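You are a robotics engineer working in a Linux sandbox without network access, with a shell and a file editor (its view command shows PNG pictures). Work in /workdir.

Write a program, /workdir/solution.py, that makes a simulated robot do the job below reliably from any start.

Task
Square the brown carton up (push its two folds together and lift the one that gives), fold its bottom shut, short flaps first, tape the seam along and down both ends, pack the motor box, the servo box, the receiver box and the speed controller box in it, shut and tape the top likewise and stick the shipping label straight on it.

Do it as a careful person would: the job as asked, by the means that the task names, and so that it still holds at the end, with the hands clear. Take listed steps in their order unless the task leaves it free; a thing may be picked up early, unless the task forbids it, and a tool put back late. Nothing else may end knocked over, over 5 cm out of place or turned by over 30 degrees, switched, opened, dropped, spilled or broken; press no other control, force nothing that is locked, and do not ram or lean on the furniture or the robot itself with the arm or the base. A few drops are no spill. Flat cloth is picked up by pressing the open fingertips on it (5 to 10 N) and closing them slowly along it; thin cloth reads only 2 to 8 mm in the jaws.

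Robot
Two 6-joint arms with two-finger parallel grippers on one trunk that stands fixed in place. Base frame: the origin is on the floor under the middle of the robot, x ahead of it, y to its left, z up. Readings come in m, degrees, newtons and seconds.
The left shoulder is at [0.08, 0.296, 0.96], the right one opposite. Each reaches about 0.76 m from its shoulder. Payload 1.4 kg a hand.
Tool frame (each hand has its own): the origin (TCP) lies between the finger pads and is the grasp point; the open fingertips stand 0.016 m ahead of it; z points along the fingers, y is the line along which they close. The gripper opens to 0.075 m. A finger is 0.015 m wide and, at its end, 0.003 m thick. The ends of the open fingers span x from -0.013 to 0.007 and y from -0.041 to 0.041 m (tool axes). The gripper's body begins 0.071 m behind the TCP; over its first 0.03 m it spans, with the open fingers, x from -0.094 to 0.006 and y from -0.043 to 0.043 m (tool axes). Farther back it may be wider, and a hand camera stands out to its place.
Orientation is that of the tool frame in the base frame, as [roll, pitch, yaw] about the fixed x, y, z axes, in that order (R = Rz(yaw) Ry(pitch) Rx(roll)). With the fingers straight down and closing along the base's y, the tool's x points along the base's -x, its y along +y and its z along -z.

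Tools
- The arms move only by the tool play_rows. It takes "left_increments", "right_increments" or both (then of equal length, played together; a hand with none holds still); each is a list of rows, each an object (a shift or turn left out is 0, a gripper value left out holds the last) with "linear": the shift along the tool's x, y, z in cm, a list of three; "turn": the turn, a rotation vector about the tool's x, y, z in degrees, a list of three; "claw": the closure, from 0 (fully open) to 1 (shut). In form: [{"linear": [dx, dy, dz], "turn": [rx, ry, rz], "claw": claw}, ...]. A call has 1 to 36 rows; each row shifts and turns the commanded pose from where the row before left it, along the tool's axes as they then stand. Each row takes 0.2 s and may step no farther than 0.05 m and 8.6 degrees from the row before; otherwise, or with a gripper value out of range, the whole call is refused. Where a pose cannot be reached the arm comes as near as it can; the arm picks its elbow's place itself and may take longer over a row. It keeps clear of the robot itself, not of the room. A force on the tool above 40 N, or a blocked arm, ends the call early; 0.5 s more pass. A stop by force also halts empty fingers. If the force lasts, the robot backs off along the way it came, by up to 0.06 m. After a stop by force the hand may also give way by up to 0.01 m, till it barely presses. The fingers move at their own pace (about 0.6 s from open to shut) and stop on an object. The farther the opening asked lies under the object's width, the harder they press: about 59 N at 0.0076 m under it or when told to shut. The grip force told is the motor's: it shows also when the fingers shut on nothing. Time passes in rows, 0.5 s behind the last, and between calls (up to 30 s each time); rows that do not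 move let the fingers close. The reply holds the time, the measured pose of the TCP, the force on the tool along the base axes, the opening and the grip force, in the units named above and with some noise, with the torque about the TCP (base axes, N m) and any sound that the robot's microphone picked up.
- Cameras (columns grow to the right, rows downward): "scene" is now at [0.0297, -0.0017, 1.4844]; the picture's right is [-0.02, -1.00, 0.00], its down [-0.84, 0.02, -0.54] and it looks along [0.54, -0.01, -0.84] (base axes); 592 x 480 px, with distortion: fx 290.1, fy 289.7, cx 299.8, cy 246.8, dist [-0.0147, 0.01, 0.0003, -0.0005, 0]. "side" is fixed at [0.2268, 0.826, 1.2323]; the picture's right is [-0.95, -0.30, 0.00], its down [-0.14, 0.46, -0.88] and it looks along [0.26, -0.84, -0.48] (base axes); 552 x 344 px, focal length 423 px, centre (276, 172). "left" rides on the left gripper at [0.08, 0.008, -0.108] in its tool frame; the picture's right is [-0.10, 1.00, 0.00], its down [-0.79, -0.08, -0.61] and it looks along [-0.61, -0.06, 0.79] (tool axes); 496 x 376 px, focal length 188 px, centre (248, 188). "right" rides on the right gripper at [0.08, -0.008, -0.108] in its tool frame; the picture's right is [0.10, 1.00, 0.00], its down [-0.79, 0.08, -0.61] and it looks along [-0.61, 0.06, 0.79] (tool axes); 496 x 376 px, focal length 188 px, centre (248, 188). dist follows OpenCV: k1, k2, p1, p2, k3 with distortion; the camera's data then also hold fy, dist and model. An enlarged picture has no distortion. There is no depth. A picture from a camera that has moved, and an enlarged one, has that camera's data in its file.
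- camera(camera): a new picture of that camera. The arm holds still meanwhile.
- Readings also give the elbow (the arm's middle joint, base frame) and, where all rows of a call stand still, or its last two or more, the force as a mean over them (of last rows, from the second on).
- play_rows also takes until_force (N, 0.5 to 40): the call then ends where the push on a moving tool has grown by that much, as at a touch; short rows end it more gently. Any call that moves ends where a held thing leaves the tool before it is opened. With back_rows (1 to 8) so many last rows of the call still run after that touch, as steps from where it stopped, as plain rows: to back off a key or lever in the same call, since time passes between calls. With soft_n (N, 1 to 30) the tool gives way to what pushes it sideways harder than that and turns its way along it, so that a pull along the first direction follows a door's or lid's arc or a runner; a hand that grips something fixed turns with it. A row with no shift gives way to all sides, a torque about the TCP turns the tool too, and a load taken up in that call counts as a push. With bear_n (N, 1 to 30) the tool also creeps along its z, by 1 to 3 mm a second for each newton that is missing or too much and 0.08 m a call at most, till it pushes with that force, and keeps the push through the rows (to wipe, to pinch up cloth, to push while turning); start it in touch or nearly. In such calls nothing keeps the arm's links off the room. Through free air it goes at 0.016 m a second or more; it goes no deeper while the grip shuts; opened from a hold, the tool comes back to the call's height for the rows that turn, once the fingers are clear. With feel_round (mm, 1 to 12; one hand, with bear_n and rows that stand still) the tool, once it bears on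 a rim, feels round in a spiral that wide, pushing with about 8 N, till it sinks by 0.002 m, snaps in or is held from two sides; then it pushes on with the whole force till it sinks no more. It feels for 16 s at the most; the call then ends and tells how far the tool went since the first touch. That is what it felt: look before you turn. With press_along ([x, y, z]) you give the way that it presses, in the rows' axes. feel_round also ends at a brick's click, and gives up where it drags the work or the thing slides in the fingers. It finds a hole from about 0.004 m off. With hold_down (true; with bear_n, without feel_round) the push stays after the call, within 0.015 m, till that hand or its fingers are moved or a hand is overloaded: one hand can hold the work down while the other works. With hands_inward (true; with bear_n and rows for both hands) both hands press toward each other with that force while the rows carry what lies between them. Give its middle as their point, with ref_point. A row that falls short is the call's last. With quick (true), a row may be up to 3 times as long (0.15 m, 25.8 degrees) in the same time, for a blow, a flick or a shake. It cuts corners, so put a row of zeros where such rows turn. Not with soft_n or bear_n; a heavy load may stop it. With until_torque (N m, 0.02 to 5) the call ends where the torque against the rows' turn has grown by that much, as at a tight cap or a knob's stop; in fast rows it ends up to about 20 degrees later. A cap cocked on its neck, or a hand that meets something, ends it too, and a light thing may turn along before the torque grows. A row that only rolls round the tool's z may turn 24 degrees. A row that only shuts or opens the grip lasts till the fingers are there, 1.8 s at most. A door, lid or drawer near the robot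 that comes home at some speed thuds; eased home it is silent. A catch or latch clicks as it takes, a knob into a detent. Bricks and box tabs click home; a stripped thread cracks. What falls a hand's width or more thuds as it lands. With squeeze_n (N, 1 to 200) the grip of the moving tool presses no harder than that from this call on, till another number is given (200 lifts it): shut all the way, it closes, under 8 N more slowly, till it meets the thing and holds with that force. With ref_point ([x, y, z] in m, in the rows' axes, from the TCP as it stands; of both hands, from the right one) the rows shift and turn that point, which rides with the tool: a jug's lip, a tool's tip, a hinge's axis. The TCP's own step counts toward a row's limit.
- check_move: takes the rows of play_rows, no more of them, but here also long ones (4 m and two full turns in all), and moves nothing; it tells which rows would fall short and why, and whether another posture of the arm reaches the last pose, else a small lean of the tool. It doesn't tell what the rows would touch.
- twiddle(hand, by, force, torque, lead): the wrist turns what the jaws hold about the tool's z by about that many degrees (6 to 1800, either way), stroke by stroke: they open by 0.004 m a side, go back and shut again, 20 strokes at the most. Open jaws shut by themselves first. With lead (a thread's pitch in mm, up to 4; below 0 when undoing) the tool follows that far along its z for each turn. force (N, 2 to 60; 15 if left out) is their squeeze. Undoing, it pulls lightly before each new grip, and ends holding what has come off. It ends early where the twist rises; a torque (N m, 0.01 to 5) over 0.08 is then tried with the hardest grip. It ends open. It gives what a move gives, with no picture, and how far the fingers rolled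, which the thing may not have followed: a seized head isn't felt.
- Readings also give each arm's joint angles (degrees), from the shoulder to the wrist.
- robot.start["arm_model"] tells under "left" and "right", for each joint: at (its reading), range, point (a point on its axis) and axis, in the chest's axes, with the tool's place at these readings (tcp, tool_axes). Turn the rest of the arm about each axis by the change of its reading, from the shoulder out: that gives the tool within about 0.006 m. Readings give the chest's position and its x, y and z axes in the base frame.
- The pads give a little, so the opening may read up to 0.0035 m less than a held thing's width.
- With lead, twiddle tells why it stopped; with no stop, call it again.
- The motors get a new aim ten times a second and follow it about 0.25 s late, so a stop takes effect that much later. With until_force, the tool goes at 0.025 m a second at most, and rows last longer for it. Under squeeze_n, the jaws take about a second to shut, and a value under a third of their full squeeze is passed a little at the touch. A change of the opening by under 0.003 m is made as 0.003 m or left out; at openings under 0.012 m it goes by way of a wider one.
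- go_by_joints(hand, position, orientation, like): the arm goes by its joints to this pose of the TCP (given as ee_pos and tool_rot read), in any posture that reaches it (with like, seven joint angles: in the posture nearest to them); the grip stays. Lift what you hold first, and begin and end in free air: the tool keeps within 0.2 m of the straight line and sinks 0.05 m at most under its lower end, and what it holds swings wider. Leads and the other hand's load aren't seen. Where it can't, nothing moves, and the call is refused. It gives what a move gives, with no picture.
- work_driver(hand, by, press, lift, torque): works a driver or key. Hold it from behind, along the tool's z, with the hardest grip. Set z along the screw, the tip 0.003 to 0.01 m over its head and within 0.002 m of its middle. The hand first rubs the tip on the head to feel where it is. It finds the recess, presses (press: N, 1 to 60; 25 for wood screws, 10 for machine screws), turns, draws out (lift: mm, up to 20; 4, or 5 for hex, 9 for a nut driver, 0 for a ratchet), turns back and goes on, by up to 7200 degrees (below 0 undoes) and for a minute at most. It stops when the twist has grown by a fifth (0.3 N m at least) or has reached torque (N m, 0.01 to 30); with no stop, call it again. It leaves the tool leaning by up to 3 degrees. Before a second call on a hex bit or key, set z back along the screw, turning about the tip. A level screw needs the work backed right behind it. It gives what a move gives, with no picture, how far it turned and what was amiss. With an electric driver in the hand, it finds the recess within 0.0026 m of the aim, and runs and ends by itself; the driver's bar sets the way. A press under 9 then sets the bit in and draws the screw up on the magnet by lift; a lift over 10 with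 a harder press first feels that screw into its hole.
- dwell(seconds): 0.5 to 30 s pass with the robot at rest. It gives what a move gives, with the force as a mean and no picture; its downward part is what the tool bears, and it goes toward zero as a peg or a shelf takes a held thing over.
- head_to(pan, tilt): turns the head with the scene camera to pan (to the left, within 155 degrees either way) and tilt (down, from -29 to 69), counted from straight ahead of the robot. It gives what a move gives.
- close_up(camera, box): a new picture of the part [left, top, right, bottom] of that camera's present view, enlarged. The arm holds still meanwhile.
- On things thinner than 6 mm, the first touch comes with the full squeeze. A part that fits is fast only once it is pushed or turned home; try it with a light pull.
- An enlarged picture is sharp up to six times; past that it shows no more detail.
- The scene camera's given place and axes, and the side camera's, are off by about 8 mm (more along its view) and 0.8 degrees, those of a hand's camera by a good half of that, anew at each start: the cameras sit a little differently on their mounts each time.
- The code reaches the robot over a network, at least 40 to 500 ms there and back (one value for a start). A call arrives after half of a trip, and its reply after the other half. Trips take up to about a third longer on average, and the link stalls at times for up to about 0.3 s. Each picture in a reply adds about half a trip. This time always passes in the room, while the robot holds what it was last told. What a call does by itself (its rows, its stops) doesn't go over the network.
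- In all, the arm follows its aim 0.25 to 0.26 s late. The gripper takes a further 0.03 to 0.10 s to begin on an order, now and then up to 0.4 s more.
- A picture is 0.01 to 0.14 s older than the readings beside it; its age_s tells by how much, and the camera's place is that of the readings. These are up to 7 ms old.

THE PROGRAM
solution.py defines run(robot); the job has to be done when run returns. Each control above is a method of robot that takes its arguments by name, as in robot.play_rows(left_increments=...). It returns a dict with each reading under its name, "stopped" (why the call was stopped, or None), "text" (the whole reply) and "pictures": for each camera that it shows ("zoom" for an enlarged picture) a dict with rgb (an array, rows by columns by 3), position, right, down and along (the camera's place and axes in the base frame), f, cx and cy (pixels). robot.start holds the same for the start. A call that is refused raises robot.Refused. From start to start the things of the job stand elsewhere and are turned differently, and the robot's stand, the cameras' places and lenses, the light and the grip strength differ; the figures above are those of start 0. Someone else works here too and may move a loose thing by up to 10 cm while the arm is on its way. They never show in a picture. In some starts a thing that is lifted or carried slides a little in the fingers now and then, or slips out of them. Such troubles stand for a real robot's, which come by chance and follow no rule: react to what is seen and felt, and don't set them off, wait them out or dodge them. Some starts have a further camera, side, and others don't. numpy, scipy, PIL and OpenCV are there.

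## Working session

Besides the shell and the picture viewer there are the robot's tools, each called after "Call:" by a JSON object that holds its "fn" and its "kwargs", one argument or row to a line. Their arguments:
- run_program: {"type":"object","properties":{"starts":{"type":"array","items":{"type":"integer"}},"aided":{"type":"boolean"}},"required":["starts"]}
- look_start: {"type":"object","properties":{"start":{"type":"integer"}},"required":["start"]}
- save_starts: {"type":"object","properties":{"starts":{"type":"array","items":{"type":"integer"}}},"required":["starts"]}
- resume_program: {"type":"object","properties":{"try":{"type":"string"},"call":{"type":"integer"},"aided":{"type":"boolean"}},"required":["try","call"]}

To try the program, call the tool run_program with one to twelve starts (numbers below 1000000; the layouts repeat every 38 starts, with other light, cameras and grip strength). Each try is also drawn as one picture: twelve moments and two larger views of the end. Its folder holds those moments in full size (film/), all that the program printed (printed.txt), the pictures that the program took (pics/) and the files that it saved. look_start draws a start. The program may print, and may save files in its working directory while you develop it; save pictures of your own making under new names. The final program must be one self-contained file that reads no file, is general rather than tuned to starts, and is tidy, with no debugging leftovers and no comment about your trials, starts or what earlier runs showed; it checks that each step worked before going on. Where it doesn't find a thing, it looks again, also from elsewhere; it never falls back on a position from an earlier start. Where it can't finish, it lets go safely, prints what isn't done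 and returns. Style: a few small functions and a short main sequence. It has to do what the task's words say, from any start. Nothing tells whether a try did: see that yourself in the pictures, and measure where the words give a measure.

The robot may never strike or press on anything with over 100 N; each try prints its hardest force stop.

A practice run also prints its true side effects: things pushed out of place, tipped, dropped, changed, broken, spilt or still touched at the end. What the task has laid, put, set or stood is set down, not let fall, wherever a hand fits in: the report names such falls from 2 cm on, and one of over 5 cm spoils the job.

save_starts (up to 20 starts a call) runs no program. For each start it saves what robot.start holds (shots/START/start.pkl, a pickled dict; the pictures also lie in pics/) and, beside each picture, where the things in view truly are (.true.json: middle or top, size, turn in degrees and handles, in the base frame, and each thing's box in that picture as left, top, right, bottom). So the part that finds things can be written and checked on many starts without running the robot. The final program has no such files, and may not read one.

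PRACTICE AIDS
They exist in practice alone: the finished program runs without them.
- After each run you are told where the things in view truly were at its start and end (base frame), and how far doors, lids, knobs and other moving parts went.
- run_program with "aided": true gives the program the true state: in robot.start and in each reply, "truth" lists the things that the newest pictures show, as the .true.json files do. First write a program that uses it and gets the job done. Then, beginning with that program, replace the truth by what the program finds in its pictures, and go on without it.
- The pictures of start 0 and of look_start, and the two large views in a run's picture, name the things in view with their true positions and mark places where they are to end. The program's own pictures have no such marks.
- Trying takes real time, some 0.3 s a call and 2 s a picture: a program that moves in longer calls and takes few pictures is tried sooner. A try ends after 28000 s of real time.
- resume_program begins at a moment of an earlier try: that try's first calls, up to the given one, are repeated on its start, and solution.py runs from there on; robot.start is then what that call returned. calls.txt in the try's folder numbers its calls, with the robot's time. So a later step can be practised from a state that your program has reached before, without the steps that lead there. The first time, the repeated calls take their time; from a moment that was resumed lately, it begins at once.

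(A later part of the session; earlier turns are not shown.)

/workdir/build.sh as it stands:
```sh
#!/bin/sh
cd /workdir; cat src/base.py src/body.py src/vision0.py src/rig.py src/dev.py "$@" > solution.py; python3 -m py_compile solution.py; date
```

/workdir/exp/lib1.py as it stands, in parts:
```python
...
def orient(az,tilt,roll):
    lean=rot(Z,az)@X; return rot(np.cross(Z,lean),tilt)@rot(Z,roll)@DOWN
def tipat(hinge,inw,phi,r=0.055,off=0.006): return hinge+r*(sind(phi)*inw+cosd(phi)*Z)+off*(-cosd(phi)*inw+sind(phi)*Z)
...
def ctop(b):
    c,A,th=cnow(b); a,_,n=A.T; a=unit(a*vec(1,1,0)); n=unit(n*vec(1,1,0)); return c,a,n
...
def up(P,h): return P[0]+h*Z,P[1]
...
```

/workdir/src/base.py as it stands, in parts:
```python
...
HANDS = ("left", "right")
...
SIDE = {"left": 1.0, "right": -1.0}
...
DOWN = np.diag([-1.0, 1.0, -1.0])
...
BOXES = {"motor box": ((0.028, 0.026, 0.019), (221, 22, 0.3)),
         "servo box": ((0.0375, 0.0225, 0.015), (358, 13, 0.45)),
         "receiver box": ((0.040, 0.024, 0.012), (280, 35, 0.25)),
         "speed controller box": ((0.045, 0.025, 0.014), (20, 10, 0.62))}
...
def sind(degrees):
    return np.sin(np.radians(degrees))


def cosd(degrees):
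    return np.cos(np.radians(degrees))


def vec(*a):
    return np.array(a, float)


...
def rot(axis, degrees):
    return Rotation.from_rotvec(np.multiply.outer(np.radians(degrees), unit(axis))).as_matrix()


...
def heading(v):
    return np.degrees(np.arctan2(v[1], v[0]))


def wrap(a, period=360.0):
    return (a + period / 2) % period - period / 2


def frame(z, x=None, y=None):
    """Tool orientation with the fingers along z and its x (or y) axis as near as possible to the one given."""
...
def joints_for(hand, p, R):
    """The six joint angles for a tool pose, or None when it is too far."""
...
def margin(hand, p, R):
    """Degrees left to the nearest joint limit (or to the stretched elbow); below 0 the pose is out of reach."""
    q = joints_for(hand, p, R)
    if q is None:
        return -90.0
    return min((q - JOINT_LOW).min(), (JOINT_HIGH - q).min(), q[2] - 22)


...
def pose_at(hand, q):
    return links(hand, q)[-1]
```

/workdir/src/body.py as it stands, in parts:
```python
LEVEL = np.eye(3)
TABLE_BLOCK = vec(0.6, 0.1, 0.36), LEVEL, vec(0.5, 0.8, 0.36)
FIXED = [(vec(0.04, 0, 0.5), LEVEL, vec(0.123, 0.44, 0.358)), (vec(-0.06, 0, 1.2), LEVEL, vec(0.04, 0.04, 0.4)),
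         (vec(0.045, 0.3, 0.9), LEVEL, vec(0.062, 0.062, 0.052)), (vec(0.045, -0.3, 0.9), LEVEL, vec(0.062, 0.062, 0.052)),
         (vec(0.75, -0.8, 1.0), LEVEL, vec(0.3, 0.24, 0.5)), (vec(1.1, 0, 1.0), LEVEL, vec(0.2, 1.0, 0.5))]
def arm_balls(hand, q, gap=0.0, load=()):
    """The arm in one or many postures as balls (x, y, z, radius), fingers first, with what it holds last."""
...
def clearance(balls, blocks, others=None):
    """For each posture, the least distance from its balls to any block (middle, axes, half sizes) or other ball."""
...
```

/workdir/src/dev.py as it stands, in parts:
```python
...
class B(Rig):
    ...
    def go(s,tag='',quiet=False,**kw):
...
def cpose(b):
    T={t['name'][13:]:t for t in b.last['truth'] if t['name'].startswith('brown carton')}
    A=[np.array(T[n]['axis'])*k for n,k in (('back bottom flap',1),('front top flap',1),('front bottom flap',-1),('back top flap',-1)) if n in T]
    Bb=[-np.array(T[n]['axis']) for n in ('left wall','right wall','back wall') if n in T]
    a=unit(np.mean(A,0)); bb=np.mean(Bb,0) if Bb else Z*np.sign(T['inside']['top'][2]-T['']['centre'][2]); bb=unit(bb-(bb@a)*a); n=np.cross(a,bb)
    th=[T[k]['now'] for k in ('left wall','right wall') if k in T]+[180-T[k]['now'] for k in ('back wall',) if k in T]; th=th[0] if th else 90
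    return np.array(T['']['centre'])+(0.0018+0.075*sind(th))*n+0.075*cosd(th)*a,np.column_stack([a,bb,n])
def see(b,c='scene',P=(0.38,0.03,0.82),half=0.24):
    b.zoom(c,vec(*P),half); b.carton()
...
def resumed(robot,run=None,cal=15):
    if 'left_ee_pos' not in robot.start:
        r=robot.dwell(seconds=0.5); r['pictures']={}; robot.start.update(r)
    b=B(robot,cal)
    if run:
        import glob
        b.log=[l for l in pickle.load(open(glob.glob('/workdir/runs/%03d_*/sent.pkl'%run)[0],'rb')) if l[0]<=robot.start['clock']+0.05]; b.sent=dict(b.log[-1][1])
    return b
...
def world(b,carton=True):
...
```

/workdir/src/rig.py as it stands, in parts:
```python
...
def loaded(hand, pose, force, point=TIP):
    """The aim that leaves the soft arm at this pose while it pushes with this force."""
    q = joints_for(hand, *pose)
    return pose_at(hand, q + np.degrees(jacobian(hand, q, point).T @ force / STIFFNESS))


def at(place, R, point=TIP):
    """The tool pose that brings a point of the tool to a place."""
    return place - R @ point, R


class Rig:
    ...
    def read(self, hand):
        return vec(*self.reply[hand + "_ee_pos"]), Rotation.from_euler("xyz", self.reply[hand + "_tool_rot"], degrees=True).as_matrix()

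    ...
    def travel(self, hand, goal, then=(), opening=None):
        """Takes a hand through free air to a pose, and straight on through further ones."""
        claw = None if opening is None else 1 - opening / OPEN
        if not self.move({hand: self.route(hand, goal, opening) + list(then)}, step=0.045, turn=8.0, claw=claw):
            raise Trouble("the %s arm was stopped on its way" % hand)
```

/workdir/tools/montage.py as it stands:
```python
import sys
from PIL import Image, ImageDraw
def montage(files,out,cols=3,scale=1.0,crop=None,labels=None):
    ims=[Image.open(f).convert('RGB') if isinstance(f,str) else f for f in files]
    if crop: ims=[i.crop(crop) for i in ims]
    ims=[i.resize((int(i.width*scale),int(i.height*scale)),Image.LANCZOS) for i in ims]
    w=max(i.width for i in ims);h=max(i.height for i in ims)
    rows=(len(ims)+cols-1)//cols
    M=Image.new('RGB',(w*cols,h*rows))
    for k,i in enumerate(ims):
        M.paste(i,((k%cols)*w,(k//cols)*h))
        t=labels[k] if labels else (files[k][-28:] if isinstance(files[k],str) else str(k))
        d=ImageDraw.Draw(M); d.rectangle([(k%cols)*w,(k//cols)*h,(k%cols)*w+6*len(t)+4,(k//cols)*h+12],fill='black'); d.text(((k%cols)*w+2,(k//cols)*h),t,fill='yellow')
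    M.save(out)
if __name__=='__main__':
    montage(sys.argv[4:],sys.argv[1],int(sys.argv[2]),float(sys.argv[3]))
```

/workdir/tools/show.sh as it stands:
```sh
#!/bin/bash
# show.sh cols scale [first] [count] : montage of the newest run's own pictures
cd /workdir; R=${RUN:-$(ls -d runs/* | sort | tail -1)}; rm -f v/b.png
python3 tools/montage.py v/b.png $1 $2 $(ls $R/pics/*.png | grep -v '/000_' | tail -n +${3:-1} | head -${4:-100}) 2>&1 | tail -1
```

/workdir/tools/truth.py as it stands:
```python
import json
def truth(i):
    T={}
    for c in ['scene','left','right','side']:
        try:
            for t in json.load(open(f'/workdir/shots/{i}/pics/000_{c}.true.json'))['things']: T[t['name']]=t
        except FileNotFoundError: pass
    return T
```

View /workdir/v/b.png

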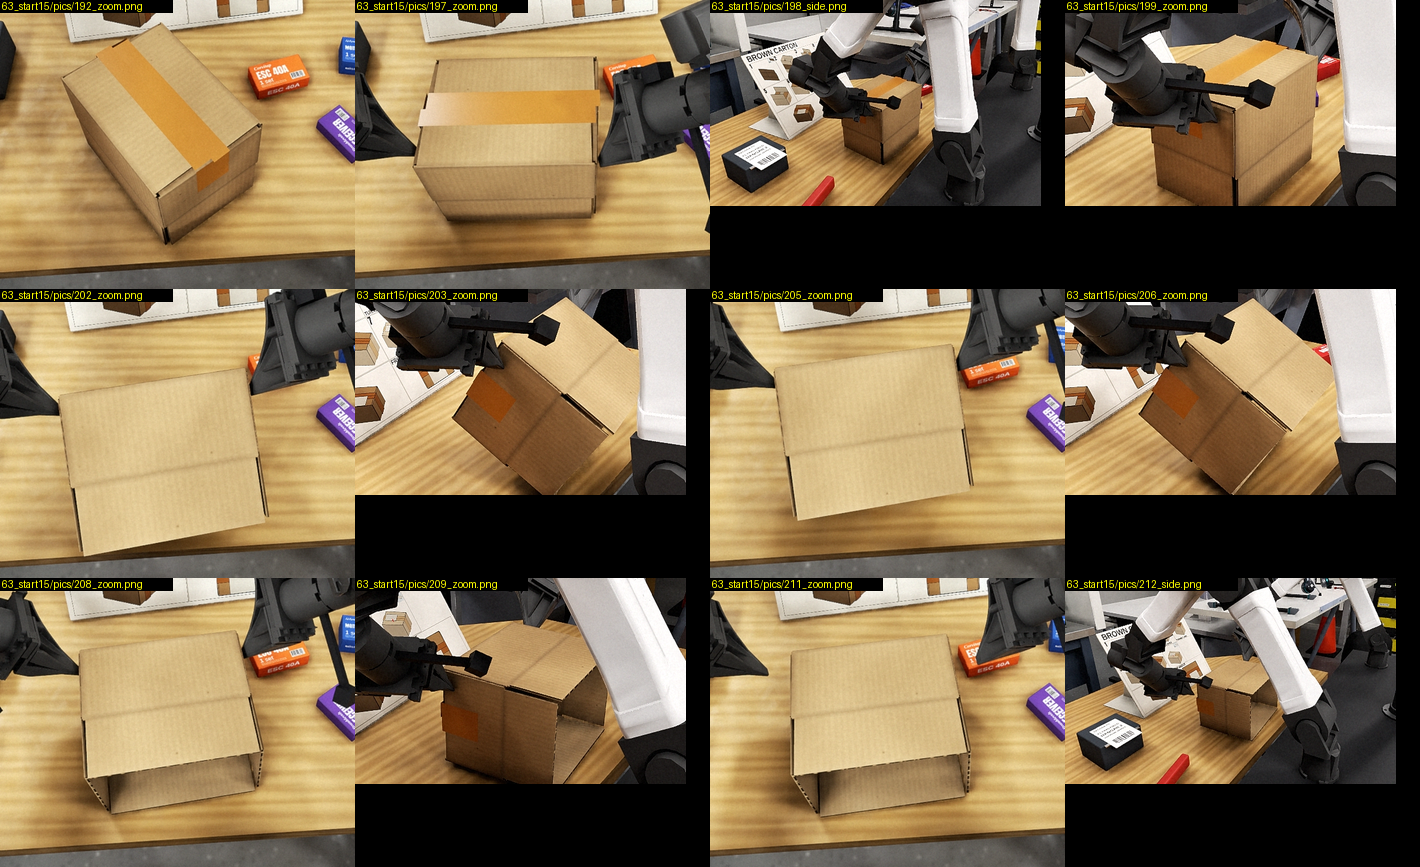

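```bash
cd /workdir; cat > tools/k12.py <<'EOF'
exec(open('/workdir/tools/common.py').read())
import itertools
def shell(c,spread):
    bl=[]
    for k in (-1,1):
        bl.append((vec(c[0]+k*0.075+0,c[1],0.81),LEVEL,vec(0.002,0.107,0.089)))
        bl.append((vec(c[0],c[1]+k*0.105,0.77),LEVEL,vec(0.075,0.002,0.05)))
        R=rot(X,-k*spread); bl.append((vec(c[0],c[1]+k*0.105,0.8195)+R@(0.038*Z),R,vec(0.075,0.002,0.038)))
    return bl
for spread in (30,45):
 for cx in (0.39,0.45):
  c=vec(cx,0.03,0)
  for h in ('right',):
   for ss,nn in itertools.product((-1,1),(-1,1)):
    L=[]
    for lam,tilt,off in itertools.product(range(-30,31,5),(0,5,10),(0,0.015)):
        m=c+vec(0.031*nn,0.05*ss,0.727+0.012)
        R=rot(Y,-nn*tilt)@rot(X,lam)@frame(-Z,x=SIDE[h]*Y)
        p=m-off*ss*Y+0.012*Z
        P=[(p+z*Z,R) for z in (0,0.03,0.06,0.1,0.14,0.18)]
        mg=min(margin(h,*x) for x in P)
        if mg<0: continue
        B=arm_balls(h,np.array([joints_for(h,*x) for x in P]),0.058)
        k=clearance(B[:,2:],shell(c,spread)+FIXED).min()
        L.append((round(min(mg/2,k*1000),1),lam,tilt,off,round(mg),round(k*1000)))
    L.sort(); print(spread,cx,h,'y',ss,'x',nn,[tuple(map(float,l)) for l in L[:-5:-1]])
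EOF
python3 tools/k12.py
```

```text
30 0.39 right y -1 x -1 [(-2.6, 30.0, 10.0, 0.0, 30.0, -3.0), (-3.0, -5.0, 0.0, 0.015, 1.0, -3.0), (-3.2, 30.0, 5.0, 0.0, 35.0, -3.0), (-3.4, 30.0, 0.0, 0.0, 41.0, -3.0)]
30 0.39 right y -1 x 1 [(-2.6, 30.0, 10.0, 0.0, 47.0, -3.0), (-3.2, 30.0, 5.0, 0.0, 40.0, -3.0), (-3.4, 30.0, 0.0, 0.0, 33.0, -3.0), (-3.6, 30.0, 0.0, 0.015, 33.0, -4.0)]
30 0.39 right y 1 x -1 [(2.1, 25.0, 10.0, 0.0, 18.0, 2.0), (2.1, 20.0, 10.0, 0.0, 7.0, 2.0), (0.9, 25.0, 5.0, 0.0, 24.0, 1.0), (0.9, 20.0, 5.0, 0.0, 16.0, 1.0)]
30 0.39 right y 1 x 1 [(2.1, 25.0, 10.0, 0.0, 34.0, 2.0), (2.1, 20.0, 10.0, 0.0, 26.0, 2.0), (2.1, 15.0, 10.0, 0.015, 21.0, 2.0), (0.9, 25.0, 5.0, 0.0, 26.0, 1.0)]
30 0.45 right y -1 x -1 [(-3.2, 30.0, 5.0, 0.0, 27.0, -3.0), (-3.4, 30.0, 0.0, 0.0, 34.0, -3.0), (-3.6, 30.0, 0.0, 0.015, 33.0, -4.0), (-3.8, 30.0, 5.0, 0.015, 26.0, -4.0)]
30 0.45 right y -1 x 1 [(-2.6, 30.0, 10.0, 0.0, 39.0, -3.0), (-3.2, 30.0, 5.0, 0.0, 31.0, -3.0), (-3.4, 30.0, 0.0, 0.0, 22.0, -3.0), (-3.6, 30.0, 0.0, 0.015, 20.0, -4.0)]
30 0.45 right y 1 x -1 [(-2.2, 30.0, 5.0, 0.0, 17.0, -2.0), (-3.0, 30.0, 0.0, 0.0, 27.0, -3.0), (-3.0, 25.0, 0.0, 0.0, 16.0, -3.0), (-3.0, 20.0, 0.0, 0.015, 10.0, -3.0)]
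30 0.45 right y 1 x 1 [(-2.2, 30.0, 10.0, 0.0, 17.0, -2.0), (-11.6, 25.0, 10.0, 0.015, 12.0, -12.0), (-17.2, 30.0, 10.0, 0.015, 25.0, -17.0), (-17.2, 30.0, 5.0, 0.015, 8.0, -17.0)]
45 0.39 right y -1 x -1 [(-0.0, 0.0, 5.0, 0.015, 1.0, 0.0), (-3.0, 0.0, 0.0, 0.015, 8.0, -3.0), (-3.0, -5.0, 0.0, 0.015, 1.0, -3.0), (-3.0, -5.0, 0.0, 0.0, 4.0, -3.0)]
45 0.39 right y -1 x 1 [(-1.7, 0.0, 10.0, 0.015, 12.0, -2.0), (-3.6, 25.0, 0.0, 0.0, 28.0, -4.0), (-3.8, 25.0, 5.0, 0.0, 35.0, -4.0), (-4.6, 25.0, 10.0, 0.0, 42.0, -5.0)]
45 0.39 right y 1 x -1 [(2.1, 25.0, 10.0, 0.0, 18.0, 2.0), (2.1, 20.0, 10.0, 0.0, 7.0, 2.0), (0.9, 25.0, 5.0, 0.0, 24.0, 1.0), (0.9, 20.0, 5.0, 0.0, 16.0, 1.0)]
45 0.39 right y 1 x 1 [(2.1, 25.0, 10.0, 0.0, 34.0, 2.0), (2.1, 20.0, 10.0, 0.0, 26.0, 2.0), (2.1, 15.0, 10.0, 0.015, 21.0, 2.0), (2.1, 15.0, 10.0, 0.0, 14.0, 2.0)]
45 0.45 right y -1 x -1 [(-3.6, 25.0, 0.0, 0.0, 28.0, -4.0), (-3.8, 25.0, 5.0, 0.0, 21.0, -4.0), (-4.6, 25.0, 10.0, 0.0, 13.0, -5.0), (-5.7, 20.0, 10.0, 0.0, 7.0, -6.0)]
45 0.45 right y -1 x 1 [(-3.6, 25.0, 0.0, 0.0, 15.0, -4.0), (-3.8, 25.0, 5.0, 0.0, 25.0, -4.0), (-4.6, 25.0, 10.0, 0.0, 34.0, -5.0), (-5.7, 20.0, 10.0, 0.0, 28.0, -6.0)]
45 0.45 right y 1 x -1 [(-2.2, 30.0, 5.0, 0.0, 17.0, -2.0), (-3.0, 30.0, 0.0, 0.0, 27.0, -3.0), (-3.0, 25.0, 0.0, 0.0, 16.0, -3.0), (-3.0, 20.0, 0.0, 0.015, 10.0, -3.0)]
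45 0.45 right y 1 x 1 [(-2.2, 30.0, 10.0, 0.0, 17.0, -2.0), (-11.6, 25.0, 10.0, 0.015, 12.0, -12.0), (-17.2, 30.0, 10.0, 0.015, 25.0, -17.0), (-17.2, 30.0, 5.0, 0.015, 8.0, -17.0)]
```

```bash
cd /workdir; cat > tools/k12.py <<'EOF'
exec(open('/workdir/tools/common.py').read())
import itertools
def shell(c,spread):
    bl=[]
    for k in (-1,1):
        R=rot(X,-k*spread); bl.append((vec(c[0],c[1]+k*0.105,0.8195)+R@(0.038*Z),R,vec(0.075,0.002,0.038)))
        bl.append((vec(c[0],c[1]+k*0.105,0.77),LEVEL,vec(0.075,0.002,0.05)))
    return bl
for spread in (45,62):
 for cx,cy in ((0.39,-0.03),(0.45,-0.03),(0.45,-0.07)):
  c=vec(cx,cy,0); h='right'
  for ss in (-1,1):
    L=[]
    for lam,off in itertools.product(range(-30,31,5),(0,0.01,0.02)):
        mg,k=99,1
        for nn in (-1,1):
            m=c+vec(0.031*nn,0.05*ss,0.727+0.014)
            R=rot(Y,-nn*6)@rot(X,lam)@frame(-Z,x=SIDE[h]*Y)
            p=m-off*ss*Y+0.016*Z
            P=[(p+z*Z+u*vec(-0.025*nn,-0.02*ss,0),R) for z,u in ((0,0),(0.04,0),(0.1,1),(0.18,1))]
            mg=min(mg,min(margin(h,*x) for x in P))
            if mg<0: break
            B=arm_balls(h,np.array([joints_for(h,*x) for x in P]),0.058)
            k=min(k,clearance(B[:,2:],shell(c,spread)+FIXED).min())
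        if mg>0: L.append((round(min(mg/2,k*1000),1),lam,off,round(mg),round(k*1000)))
    L.sort(); print(spread,cx,cy,'y',ss,[tuple(map(float,l)) for l in L[:-6:-1]])
EOF
python3 tools/k12.py
```

```text
45 0.39 -0.03 y -1 [(2.6, 30.0, 0.01, 29.0, 3.0), (0.3, 0.0, 0.01, 1.0, 1.0), (0.2, 25.0, 0.0, 25.0, 0.0), (-4.1, 30.0, 0.0, 29.0, -4.0), (-4.4, 30.0, 0.02, 29.0, -4.0)]
45 0.39 -0.03 y 1 [(8.9, 20.0, 0.0, 18.0, 13.0), (6.8, 15.0, 0.02, 14.0, 12.0), (6.3, 20.0, 0.01, 18.0, 6.0), (6.3, 15.0, 0.01, 13.0, 16.0), (5.8, 15.0, 0.0, 12.0, 7.0)]
45 0.45 -0.03 y -1 [(2.6, 30.0, 0.01, 19.0, 3.0), (0.2, 25.0, 0.0, 15.0, 0.0), (-4.1, 30.0, 0.0, 19.0, -4.0), (-4.4, 30.0, 0.02, 19.0, -4.0), (-4.6, 15.0, 0.0, 4.0, -5.0)]
45 0.45 -0.03 y 1 [(4.2, 25.0, 0.0, 10.0, 4.0), (1.5, 20.0, 0.01, 3.0, 6.0), (-0.9, 20.0, 0.02, 5.0, -1.0), (-2.2, 30.0, 0.0, 17.0, -2.0), (-5.2, 25.0, 0.01, 11.0, -5.0)]
45 0.45 -0.07 y -1 [(2.6, 30.0, 0.01, 19.0, 3.0), (0.2, 25.0, 0.0, 15.0, 0.0), (-4.1, 30.0, 0.0, 18.0, -4.0), (-4.4, 30.0, 0.02, 19.0, -4.0), (-4.6, 15.0, 0.0, 8.0, -5.0)]
45 0.45 -0.07 y 1 [(4.4, 20.0, 0.01, 9.0, 6.0), (4.2, 25.0, 0.0, 14.0, 4.0), (3.9, 20.0, 0.0, 8.0, 13.0), (2.1, 15.0, 0.02, 4.0, 12.0), (1.4, 15.0, 0.01, 3.0, 16.0)]
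62 0.39 -0.03 y -1 [(3.0, 5.0, 0.01, 6.0, 4.0), (2.4, 5.0, 0.02, 5.0, 9.0), (1.1, 0.0, 0.0, 2.0, 11.0), (0.3, 0.0, 0.01, 1.0, 16.0), (-0.9, 5.0, 0.0, 7.0, -1.0)]
62 0.39 -0.03 y 1 [(8.9, 20.0, 0.0, 18.0, 13.0), (6.8, 15.0, 0.02, 14.0, 12.0), (6.4, 20.0, 0.01, 18.0, 6.0), (6.3, 15.0, 0.01, 13.0, 17.0), (5.8, 15.0, 0.0, 12.0, 7.0)]
62 0.45 -0.03 y -1 [(-5.8, 20.0, 0.0, 10.0, -6.0), (-6.3, 25.0, 0.02, 14.0, -6.0), (-7.3, 25.0, 0.0, 15.0, -7.0), (-7.7, 30.0, 0.0, 19.0, -8.0), (-10.4, 25.0, 0.01, 14.0, -10.0)]
62 0.45 -0.03 y 1 [(4.2, 25.0, 0.0, 10.0, 4.0), (1.5, 20.0, 0.01, 3.0, 6.0), (-0.5, 20.0, 0.02, 5.0, -1.0), (-2.2, 30.0, 0.0, 17.0, -2.0), (-5.2, 25.0, 0.01, 11.0, -5.0)]
62 0.45 -0.07 y -1 [(-3.7, 10.0, 0.02, 1.0, -4.0), (-5.8, 20.0, 0.0, 11.0, -6.0), (-6.3, 25.0, 0.02, 15.0, -6.0), (-7.3, 25.0, 0.0, 15.0, -7.0), (-7.7, 30.0, 0.0, 18.0, -8.0)]
62 0.45 -0.07 y 1 [(4.4, 20.0, 0.01, 9.0, 6.0), (4.2, 25.0, 0.0, 14.0, 4.0), (3.9, 20.0, 0.0, 8.0, 13.0), (2.1, 15.0, 0.02, 4.0, 12.0), (1.4, 15.0, 0.01, 3.0, 17.0)]
```

```bash
cd /workdir; cat > tools/k13.py <<'EOF'
exec(open('/workdir/tools/common.py').read())
import itertools
for i in range(38):
    T=truth(i); out=[]
    for n in BOXES:
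        if n not in T: out.append(n[:3]+' ?'); continue
        c=vec(*T[n]['centre']); best=None
        for tilt in (0,10,-10,20,-20,30,-30):
            L=[(min(margin(h,p,R),margin(h,p+0.05*Z,R))-abs(lam)/5,h[0],lam) for h in HANDS for k in ((0,90,180,270) if n[0]=='m' else (0,180)) for lam in range(-40,41,10) for R in [rot(Z,T[n]['yaw']+k)@rot(X,tilt)@rot(Y,lam)@DOWN] for p in [c+0.016*Z]]
            m=max(L)
            if m[0]>3: best=(m[1],tilt,m[2]); break
        out.append('%s(%.2f,%.2f,%d)%s'%(n[:3],c[0],c[1],wrap(T[n]['yaw'],180),best and '%s t%d l%d'%best))
    print(i,' '.join(out))
EOF
python3 tools/k13.py
```

```text
0 mot(0.41,0.03,3)l t0 l-30 ser(0.43,-0.14,-73)l t0 l-40 rec(0.61,-0.15,-17)r t0 l-40 spe(0.39,-0.30,-40)r t0 l-10
1 mot(0.39,-0.19,21)r t0 l-10 ser(0.59,-0.18,65)r t0 l-40 rec(0.71,-0.15,-55)r t30 l-40 spe(0.50,-0.31,29)r t0 l-30
2 mot(0.43,-0.27,19)r t0 l-20 ser(0.30,-0.26,20)r t0 l0 rec(0.53,-0.38,16)r t0 l-30 spe(0.54,-0.28,-4)r t0 l-30
3 mot(0.47,-0.31,-57)r t0 l-20 ser(0.34,-0.16,8)r t0 l-10 rec(0.61,-0.12,57)r t0 l-40 spe(0.34,-0.41,-52)r t0 l0
4 mot(0.40,-0.26,49)r t0 l-10 ser(0.31,-0.24,-89)r t0 l20 rec(0.54,-0.25,-45)r t0 l-30 spe(0.35,-0.14,-28)l t0 l-40
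5 mot(0.51,-0.21,-2)r t0 l-30 ser(0.25,-0.16,-46)l t0 l-40 rec(0.38,-0.16,-79)l t0 l-40 spe(0.45,-0.34,11)r t0 l-20
6 mot(0.36,-0.33,47)r t0 l0 ser(0.36,-0.43,-38)r t0 l-10 rec(0.49,-0.33,65)r t0 l-20 spe(0.29,-0.18,27)r t0 l0
7 mot(0.56,-0.40,45)r t0 l-40 ser(0.38,-0.48,-72)r t0 l-20 rec(0.32,-0.23,52)r t0 l0 spe(0.43,-0.32,73)r t0 l0
8 mot(0.39,-0.33,-68)r t0 l-10 ser(0.34,-0.09,87)l t0 l-30 rec(0.35,-0.22,-48)r t0 l0 spe(0.59,-0.18,1)r t0 l-40
9 mot(0.36,-0.33,-53)r t0 l0 ser(0.36,-0.22,59)r t0 l0 rec(0.51,-0.20,80)r t0 l-30 spe(0.62,0.13,-2)l t0 l-40
10 mot(0.38,-0.29,86)r t0 l-10 ser(0.29,-0.37,89)r t0 l20 rec(0.39,-0.39,0)r t0 l-10 spe(0.47,-0.21,2)r t0 l-20
11 mot(0.38,-0.25,-87)r t0 l-10 ser(0.36,-0.13,-2)r t0 l-10 rec(0.52,-0.25,88)r t0 l-10 spe(0.62,-0.12,84)r t10 l20
12 mot(0.34,-0.17,-65)l t0 l-40 ser(0.51,-0.24,-65)r t0 l-20 rec(0.43,-0.21,84)r t0 l-10 spe(0.51,-0.09,-49)l t0 l-40
13 mot(0.61,-0.34,-80)r t0 l-40 ser(0.32,-0.32,38)r t0 l0 rec(0.47,-0.33,-60)r t0 l-30 spe(0.46,-0.21,32)r t0 l-20
14 mot(0.45,-0.31,-54)r t0 l-20 ser(0.35,-0.30,-77)r t0 l0 rec(0.51,-0.15,32)r t0 l-30 spe(0.40,-0.15,-84)r t0 l-10
15 mot(0.57,-0.27,79)r t0 l-40 ser(0.45,-0.37,75)r t0 l0 rec(0.43,-0.22,34)r t0 l-20 spe(0.54,-0.13,-75)r t0 l0
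16 mot(0.38,-0.25,86)r t0 l-10 ser(0.37,-0.13,11)r t0 l-10 rec(0.48,-0.24,-78)r t0 l0 spe(0.60,0.08,78)l t20 l-20
17 mot(0.58,-0.34,-8)r t0 l-40 ser(0.40,-0.35,76)r t0 l10 rec(0.50,-0.35,-87)r t0 l-10 spe(0.40,-0.46,2)r t0 l-20
18 mot(0.26,-0.35,-19)r t0 l10 ser(0.40,-0.33,38)r t0 l-10 rec(0.56,-0.20,-18)r t0 l-40 spe(0.29,-0.23,43)r t0 l10
19 mot(0.50,-0.39,-28)r t0 l-30 ser(0.64,-0.16,-66)r t20 l-30 rec(0.58,-0.30,-25)r t0 l-40 spe(0.41,-0.40,88)r t0 l0
20 mot(0.35,-0.34,-24)r t0 l0 ser(0.32,-0.19,21)r t0 l0 rec(0.58,-0.32,37)r t0 l-40 spe(0.45,-0.20,-46)r t0 l-20
21 mot(0.45,-0.16,-4)r t0 l-20 ser(0.34,-0.07,-68)l t0 l-30 rec(0.49,-0.29,-90)r t0 l0 spe(0.56,-0.07,-41)l t0 l-40
22 mot(0.41,-0.38,68)r t0 l-10 ser(0.55,-0.31,40)r t0 l-30 rec(0.39,-0.28,33)r t0 l-10 spe(0.40,-0.17,10)r t0 l-10
23 mot(0.30,-0.15,6)l t0 l-40 ser(0.39,-0.11,-66)l t0 l-40 rec(0.55,-0.12,-51)r t0 l-40 spe(0.34,-0.25,-7)r t0 l0
24 mot(0.61,-0.06,-6)r t0 l-40 ser(0.38,-0.09,-65)l t0 l-40 rec(0.41,-0.27,66)r t0 l-20 spe(0.49,-0.10,-59)l t0 l-40
25 mot(0.31,-0.20,-13)r t0 l0 ser(0.39,-0.10,4)r t0 l-20 rec(0.47,-0.19,-53)r t0 l-20 spe(0.62,0.02,23)r t0 l-40
26 mot(0.35,-0.33,-39)r t0 l0 ser(0.39,-0.21,-2)r t0 l-10 rec(0.56,-0.33,55)r t0 l-40 spe(0.57,-0.20,71)r t0 l-40
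27 mot(0.42,-0.20,21)r t0 l-20 ser(0.56,-0.31,39)r t0 l-30 rec(0.44,-0.10,-82)l t0 l-40 spe(0.61,-0.12,-89)r t10 l20
28 mot(0.34,-0.36,-85)r t0 l0 ser(0.34,-0.27,49)r t0 l0 rec(0.60,-0.10,49)r t0 l-40 spe(0.31,-0.12,24)r t0 l0
29 mot(0.48,-0.21,-13)r t0 l-30 ser(0.42,-0.10,-47)l t0 l-40 rec(0.58,-0.14,30)r t0 l-40 spe(0.66,0.16,75)l t30 l10
30 mot(0.53,-0.25,-13)r t0 l-30 ser(0.39,-0.25,32)r t0 l-10 rec(0.54,-0.38,-53)r t0 l-30 spe(0.49,-0.16,-15)r t0 l-30
31 mot(0.63,0.00,-37)l t0 l-40 ser(0.46,-0.04,-88)l t0 l-40 rec(0.58,-0.34,-81)r t0 l30 spe(0.53,-0.15,-32)r t0 l-30
32 mot(0.41,-0.31,15)r t0 l-10 ser(0.67,-0.29,84)r t20 l0 rec(0.53,-0.33,47)r t0 l-30 spe(0.72,0.00,6)None
33 mot(0.39,-0.21,2)r t0 l-10 ser(0.56,-0.12,-70)r t10 l0 rec(0.41,-0.28,15)r t0 l-10 spe(0.64,-0.23,77)r t10 l20
34 mot(0.45,-0.29,-53)r t0 l-20 ser(0.33,-0.09,-74)l t0 l-30 rec(0.43,-0.08,-78)l t0 l-40 spe(0.57,-0.07,-71)l t10 l-40
35 mot(0.34,-0.22,-78)r t0 l0 ser(0.64,-0.07,-38)r t20 l-40 rec(0.54,-0.20,-90)r t0 l30 spe(0.52,-0.11,2)r t0 l-30
36 mot(0.39,-0.37,77)r t0 l-10 ser(0.64,-0.22,14)r t0 l-40 rec(0.54,-0.35,-67)r t0 l-40 spe(0.44,-0.21,-61)r t0 l-10
37 mot(0.55,-0.36,53)r t0 l-30 ser(0.28,-0.17,17)r t0 l0 rec(0.38,-0.29,81)r t0 l0 spe(0.49,-0.20,33)r t0 l-30
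```

```bash
cd /workdir; cat > exp/lib2.py <<'EOF'
def tips(b,steps,F=14,look=0,lean=45):
    def P(h,m,yaw,off=0,f=0):
        s=rot(Z,yaw)@X*SIDE[h]
        return loaded(h,at(m+(0.1126+off)*s,orient(105*SIDE[h],lean,20)),-f*s)
    for h in ('right','left'): b.travel(h,up(P(h,*steps[0],0.03),0.02),[P(h,*steps[0],0.012)],opening=0)
    b.go('squeeze',**{h:[P(h,*steps[0]),P(h,*steps[0],f=F)] for h in HANDS},step=0.006)
    parts=np.array_split(np.arange(1,len(steps)),look) if look else [range(1,len(steps))]
    for part in parts:
        b.go('carry',**{h:[P(h,*steps[k],f=F) for k in part] for h in HANDS},step=0.012,quiet=True)
        if look: see(b)
    b.go('free',**{h:[P(h,*steps[-1]),P(h,*steps[-1],0.03)] for h in HANDS},step=0.012,quiet=True)
def arc(m,yaw,foot,back,high):
    top=np.degrees(np.arctan2(back,high)); S=[(m,yaw)]
    P=lambda t: vec(foot[0]+high*sind(t)-back*cosd(t),foot[1],0.72+high*cosd(t)+back*sind(t))
    for t in np.linspace(0,top,5)[1:]:
        u=t/top; p=m+(P(top)-m)*u; p[2]=P(t)[2]; S.append((p,yaw+(90-yaw)*u))
    return S+[(P(t),90) for t in np.linspace(top,90,5)[1:]]+[(P(90)-0.006*Z,90)]
def cshell(top,s,spread):
    n=np.cross(s,Z); A=np.column_stack([n,s,Z]); bl=[]
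    for k in (-1,1):
        bl.append((vec(*top[:2],0.81)+k*0.075*n,A,vec(0.002,0.107,0.089)))
        bl.append((vec(*top[:2],0.77)+k*0.105*s,A,vec(0.075,0.002,0.05)))
        R=A@rot(X,-k*spread); bl.append((vec(*top[:2],0.8195)+k*0.105*s+R@(0.038*Z),R,vec(0.075,0.002,0.038)))
    return bl
def upright(b):
    c,a,n=ctop(b); s=a*np.sign(a@vec(1,1,0)); return c,s,np.cross(s,Z)
EOF
cat > exp/e36.py <<'EOF'
def run(robot):
    b=resumed(robot,63)
    see(b); world(b); b.things['gun']=[(vec(0.326,0.461,0.749),rot(Z,102),vec(0.155,0.065,0.03))]
    c,A=cpose(b); s=A[:,0]*np.sign(A[1,0]); n=np.cross(s,Z); print(c,A)
    b.things['carton']=[(c-0.038*n,A,vec(0.109,0.09,0.0785))]
    m=c-0.035*n+0.008*Z
    S=arc(m,heading(s),(0.33,0.0),0.0875,0.0865); S+=[(vec(0.388,-0.04,S[-1][0][2]+0.004),90)]
    tips(b,S,look=3); see(b)
    c,s,n=upright(b); top=vec(*c[:2],0.8195); print(top,s); b.things['carton']=cshell(top,s,0)
    def P(h,phi,off=-0.004,dz=0,r=0.058):
        inw=-SIDE[h]*s
        return at(tipat(top-0.105*inw,inw,phi,r,off=off)+dz*Z,orient(150*SIDE[h],12,30*SIDE[h]*-1))
    for h in ('right','left'): b.travel(h,P(h,0,-0.015,0.04),opening=0)
    b.go('in',**{h:[P(h,0,-0.015)] for h in HANDS},step=0.015); see(b)
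    b.go('spread',**{h:[P(h,-f) for f in (0,20,40,60,80,100,115)] for h in HANDS},step=0.015); see(b)
    robot.dwell(seconds=5)
    b.go('up',**{h:[P(h,-f,-0.008) for f in (100,80,60)]+[P(h,-50,-0.02,0.05)] for h in HANDS},step=0.02); see(b)
EOF
./build.sh exp/lib1.py exp/lib2.py exp/e36.py; tail -2 runs/063*/calls.txt
```

```text
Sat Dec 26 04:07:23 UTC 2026
167 367.0 s close_up
168 367.5 s camera
```

```bash
cd /workdir; cat > tools/scan.py <<'EOF'
exec(open('/workdir/tools/common.py').read())
import itertools
def orient(az,tilt,roll):
    lean=rot(Z,az)@X; return rot(np.cross(Z,lean),tilt)@rot(Z,roll)@DOWN
def tipat(hinge,inw,phi,r=0.055,off=0.006): return hinge+r*(sind(phi)*inw+cosd(phi)*Z)+off*(-cosd(phi)*inw+sind(phi)*Z)
def scan(h,items,name,tilts=(0,10,20,30,40,50),azs=range(-180,180,15),rolls=range(-180,180,30),gap=0,top=6):
    L=[]
    for az,tilt,roll in itertools.product(azs,tilts,rolls):
        R=orient(az,tilt,roll); P=[at(p,R) for p,_ in items]; m=99
        for p in P:
            m=min(m,margin(h,*p))
            if m<0: break
        if m<0: continue
        Bs=arm_balls(h,np.array([joints_for(h,*p) for p in P]),gap)
        k=min(clearance(B[2:],bl+FIXED+[TABLE_BLOCK]) for B,(_,bl) in zip(Bs,items))
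        L.append((float(round(min(m/20,(k+0.008)/0.008),2)),(az,tilt,roll),round(m),round(k*1000)))
    L.sort(); print(name,h,L[:-top-1:-1])
def flapb(hinge,inw,phi,w):
    u=sind(phi)*inw+cosd(phi)*Z; t=np.cross(Z,inw); return hinge+0.038*u,np.column_stack([u,t,np.cross(u,t)]),vec(0.038,w,0.002)
EOF
cat > tools/k14.py <<'EOF'
exec(open('/workdir/tools/scan.py').read())
for h in HANDS:
    items=[]
    for cx in (0.38,0.415):
        top=vec(cx,-0.04,0.8195); inw=-SIDE[h]*Y; hinge=top-0.105*inw
        walls=[(vec(cx+k*0.075,-0.04,0.81),LEVEL,vec(0.002,0.107,0.089)) for k in (-1,1)]
        items.append((tipat(hinge,inw,0,0.058,-0.015)+0.04*Z,walls))
        for f in (0,-40,-80,-115): items.append((tipat(hinge,inw,f,0.058,-0.005),walls+[flapb(hinge,inw,f,0.07)]))
    scan(h,items,'spread',top=10)
EOF
python3 tools/k14.py
```

```text
spread left [(0.95, (-150, 20, -90), 19, 0), (0.86, (-150, 30, -30), 22, -1), (0.84, (-150, 20, -60), 17, -1), (0.81, (-150, 40, 0), 28, -2), (0.76, (-150, 20, -30), 16, -2), (0.74, (-165, 10, -90), 17, -2), (0.73, (-165, 30, -60), 35, -2), (0.73, (-165, 20, -60), 25, -2), (0.7, (-150, 30, 0), 24, -2), (0.7, (-165, 10, -60), 14, -2)]
spread right [(1.17, (135, 30, 60), 23, 2), (1.13, (135, 30, 30), 23, 1), (1.12, (135, 20, 90), 22, 1), (1.02, (135, 20, 60), 20, 1), (0.99, (135, 30, 0), 23, 0), (0.96, (135, 40, 30), 24, 0), (0.95, (150, 20, 90), 30, 0), (0.92, (135, 40, 0), 25, -1), (0.92, (135, 10, 90), 19, -1), (0.91, (150, 20, 60), 28, -1)]
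```

```bash
cd /workdir; sed -i 's/orient(150\*SIDE\[h\],12,30\*SIDE\[h\]\*-1)/orient(180,22,-30*SIDE[h])/' exp/e36.py; ./build.sh exp/lib1.py exp/lib2.py exp/e36.py
```

```text
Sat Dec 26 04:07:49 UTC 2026
```

Call:
{"fn": "resume_program", "kwargs": {
  "try": "runs/063_start15",
  "call": 168,
  "aided": true
}}

```text
start 15: the program crashed; ended at 395 s after 15 calls; force stops 0; side effects: none; picture: runs/064_start15/film.png
truly, at the start (base frame, m): brown carton middle [0.373, 0.127, 0.722], turned -94.0 degrees; motor box middle [0.569, -0.27, 0.739], turned -101.0 degrees; brown carton inside top [0.328, 0.13, 0.798], turned -94.0 degrees; servo box middle [0.447, -0.374, 0.735], turned 75.0 degrees; receiver box middle [0.429, -0.224, 0.732], turned 34.0 degrees; speed controller box middle [0.54, -0.132, 0.734], turned -75.0 degrees; shipping label middle [0.555, 0.377, 0.795], turned -91.0 degrees; brown carton left wall middle [0.375, 0.157, 0.728], turned to 2.0 degrees (shut 90.0, open 0.0); brown carton left bottom flap middle [0.29, 0.162, 0.728], turned to 0.0 degrees (shut 90.0, open 0.0); brown carton front bottom flap middle [0.284, 0.133, 0.722], turned to 0.0 degrees (shut 90.0, open 0.0); brown carton left top flap middle [0.46, 0.152, 0.728], turned to 0.0 degrees (shut 90.0, open 0.0); brown carton front top flap middle [0.462, 0.122, 0.722], turned to 0.0 degrees (shut 90.0, open 0.0); brown carton back wall middle [0.364, -0.022, 0.731], turned to 178.0 degrees (shut 90.0, open 0.0); brown carton back bottom flap middle [0.275, -0.017, 0.731], turned to 0.0 degrees (shut 90.0, open 0.0); brown carton back top flap middle [0.452, -0.028, 0.731], turned to 0.0 degrees (shut 90.0, open 0.0); brown carton right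 wall middle [0.362, -0.053, 0.724], turned to 2.0 degrees (shut 90.0, open 0.0)
truly, at the end (base frame, m): brown carton middle [0.458, -0.042, 0.772], turned -91.0 degrees; motor box middle [0.569, -0.27, 0.739], turned -101.0 degrees; brown carton inside top [0.382, -0.041, 0.728], turned -91.0 degrees; servo box middle [0.447, -0.374, 0.735], turned 75.0 degrees; receiver box middle [0.429, -0.224, 0.732], turned 34.0 degrees; speed controller box middle [0.54, -0.132, 0.734], turned -75.0 degrees; shipping label middle [0.555, 0.377, 0.795], turned -91.0 degrees; brown carton left top flap middle [0.383, 0.062, 0.857], turned to 1.5 degrees (shut 90.0, open 0.0); brown carton right top flap middle [0.38, -0.151, 0.857], turned to -0.0 degrees (shut 90.0, open 0.0); brown carton back top flap middle [0.306, -0.046, 0.861], turned to 1.3 degrees (shut 90.0, open 0.0); brown carton front top flap middle [0.458, -0.042, 0.861], turned to 0.5 degrees (shut 90.0, open 0.0); brown carton left wall middle [0.383, 0.063, 0.772], turned to 87.6 degrees (shut 90.0, open 0.0); brown carton right wall middle [0.38, -0.151, 0.772], turned to 87.6 degrees (shut 90.0, open 0.0); brown carton back wall middle [0.305, -0.046, 0.772], turned to 92.4 degrees (shut 90.0, open 0.0); brown carton left bottom flap middle [0.384, 0.024, 0.726], turned to 89.9 degrees (shut 90.0, open 0.0); brown carton right bottom flap middle [0.379, -0.113, 0.726], turned to 89.9 degrees (shut 90.0, open 0.0)
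truly, parts that move: brown carton left wall turns from 90 (shut) to 0 (open) degrees: 2 at the start, 2 to 87.6 on the way, 87.6 at the end; brown carton left bottom flap turns from 90 (shut) to 0 (open) degrees: 0 at the start, 0 to 90 on the way, 89.9 at the end; brown carton front bottom flap turns from 90 (shut) to 0 (open) degrees: 0 at the start, 0 to 90.3 on the way, 90.2 at the end; brown carton left top flap turns from 90 (shut) to 0 (open) degrees: 0 at the start, 0 to 1.6 on the way, 1.5 at the end; brown carton front top flap turns from 90 (shut) to 0 (open) degrees: 0 at the start, -0.4 to 0.5 on the way, 0.5 at the end; brown carton back wall turns from 90 (shut) to 0 (open) degrees: 178 at the start, 92.4 to 178 on the way, 92.4 at the end; brown carton back bottom flap turns from 90 (shut) to 0 (open) degrees: 0 at the start, 0 to 90.3 on the way, 90.1 at the end; brown carton back top flap turns from 90 (shut) to 0 (open) degrees: 0 at the start, 0 to 1.6 on the way, 1.3 at the end
   carton ([0.423, 0.047, 0.875], -85.0, 180) {'back B': 90.2, 'front B': 90.3, 'left wall': 87.6, 'right B': 90.0, 'right wall': 87.6}
[0.4233 0.0439 0.7983] [[ 0.0797 -0.9968  0.    ]
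 [-0.9968 -0.0797 -0.    ]
 [ 0.      0.     -1.    ]]
squeeze l t=374.7 at [0.3707 0.1597 0.8217] err [ -1.1  12.7 -12.9] rot [ 4.4 -0.1  1. ] F [0.2, 8.0, 0.1] gap 0.0 
squeeze r t=374.7 at [ 0.3913 -0.0771  0.8216] err [  4.8 -16.2 -12.3] rot [-5.1 -1.3 -2.2] F [2.7, -7.9, 0.2] gap 0.0 
   carton ([0.392, 0.007, 0.884], -87.0, 152) {'front B': 90.3, 'left B': 90.0, 'left T': 1.6, 'left wall': 87.6, 'right B': 90.0, 'right wall': 87.6}
   carton ([0.482, 0.005, 0.826], -87.0, 112) {'left B': 89.9, 'left wall': 87.6, 'right B': 89.9, 'right wall': 87.6}
   carton ([0.459, -0.042, 0.772], -91.0, 90) {'left B': 89.9, 'left wall': 87.6, 'right B': 89.9, 'right wall': 87.6}
   carton ([0.458, -0.042, 0.772], -91.0, 90) {'left B': 89.9, 'left wall': 87.6, 'right B': 89.9, 'right wall': 87.6}
[ 0.3812 -0.0436  0.8195] [ 0.02    0.9998 -0.    ]
    ['left hand out of reach, approached as far as the arm can: row 16 (row 16: the arm would meet the other arm; short by 0.005 m and 3.0 degrees)']
    STOP None [('left', array([0.3808, 0.0509, 0.9311]), array([ 42.,  22.,  89.,  50., 103.,  13.]), array([ 1.3, -0.5,  0.1]))]
Traceback (most recent call last):
  File "solution.py", line 595, in run
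    for h in ('right','left'): b.travel(h,P(h,0,-0.015,0.04),opening=0)
                               ~~~~~~~~^^^^^^^^^^^^^^^^^^^^^^^^^^^^^^^^
  File "solution.py", line 388, in travel
    raise Trouble("the %s arm was stopped on its way" % hand)
<run_path>.Trouble: the left arm was stopped on its way
```

```bash
cd /workdir; tools/show.sh 4 0.6 3
```

```text
(no output)
```

View /workdir/v/b.png

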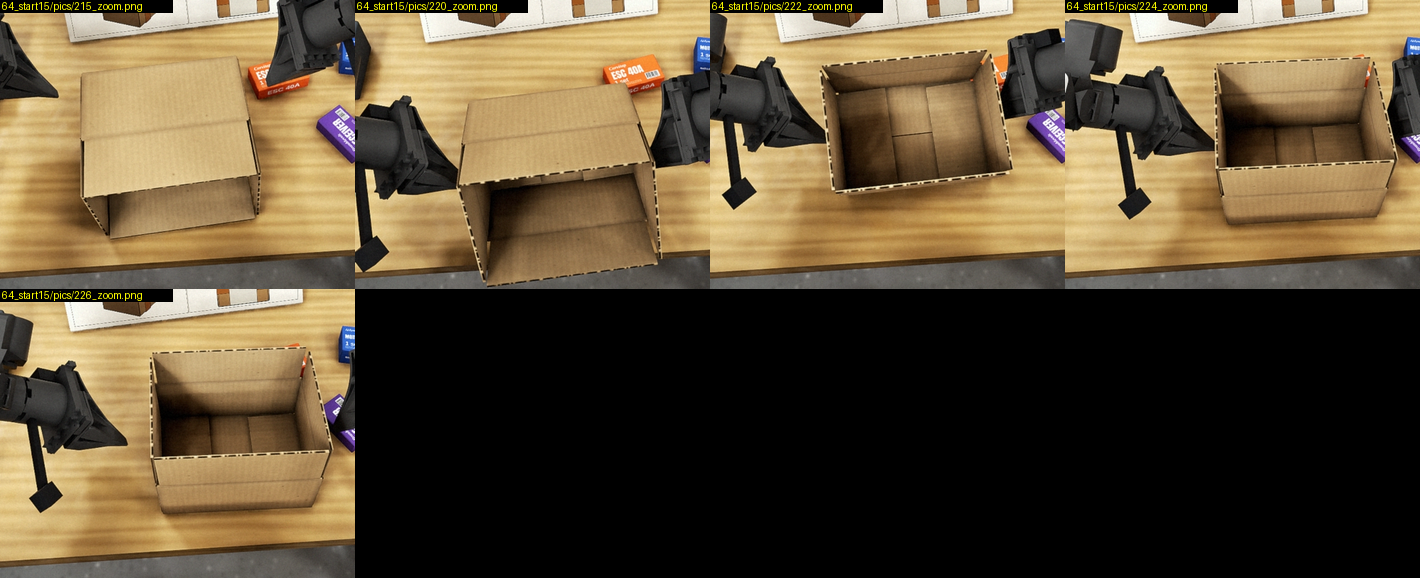

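```bash
cd /workdir; cat > /tmp/t.py <<'EOF'
exec(open('/workdir/tools/scan.py').read())
top=vec(0.3812,-0.0436,0.8195); s=Y
def P(h,phi,R,off=-0.004,dz=0,r=0.058):
    inw=-SIDE[h]*s
    return at(tipat(top-0.105*inw,inw,phi,r,off=off)+dz*Z,R)
for az,roll in ((180,-30),(180,30),(165,30),(165,0)):
    Q={h:joints_for(h,*P(h,0,orient(az*SIDE[h],22,roll*SIDE[h]),-0.015,0.04)) for h in HANDS}
    print(az,roll,clearance(arm_balls('left',Q['left']),[],arm_balls('right',Q['right'])[0]),[round(margin(h,*pose_at(h,Q[h]))) for h in HANDS])
    if roll==-30: print('stop',clearance(arm_balls('left',vec(42,22,89,50,103,13)),[],arm_balls('right',Q['right'])[0]))
EOF
python3 /tmp/t.py; cat runs/064*/calls.txt | tail -6
python3 - <<'EOF'
s=open('/workdir/exp/e36.py').read()
i=s.index("    c,A=cpose(b); s=A"); j=s.index("    c,s,n=upright")
s=s[:i]+s[j:]
s=s.replace("resumed(robot,63)","resumed(robot,64)").replace("orient(180,22,-30*SIDE[h])","orient(165*SIDE[h],22,30*SIDE[h])")
open('/workdir/exp/e37.py','w').write(s)
EOF
./build.sh exp/lib1.py exp/lib2.py exp/e37.py
```

```text
180 -30 [-0.01] [35, 42]
stop [0.0027]
180 30 [0.049] [39, 44]
165 30 [0.0726] [44, 47]
165 0 [0.0786] [41, 45]
178 382.9 s play_rows
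179 383.2 s close_up
180 385.4 s play_rows
181 385.8 s close_up
182 390.6 s play_rows
183 394.7 s play_rows
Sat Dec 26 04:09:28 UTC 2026
```

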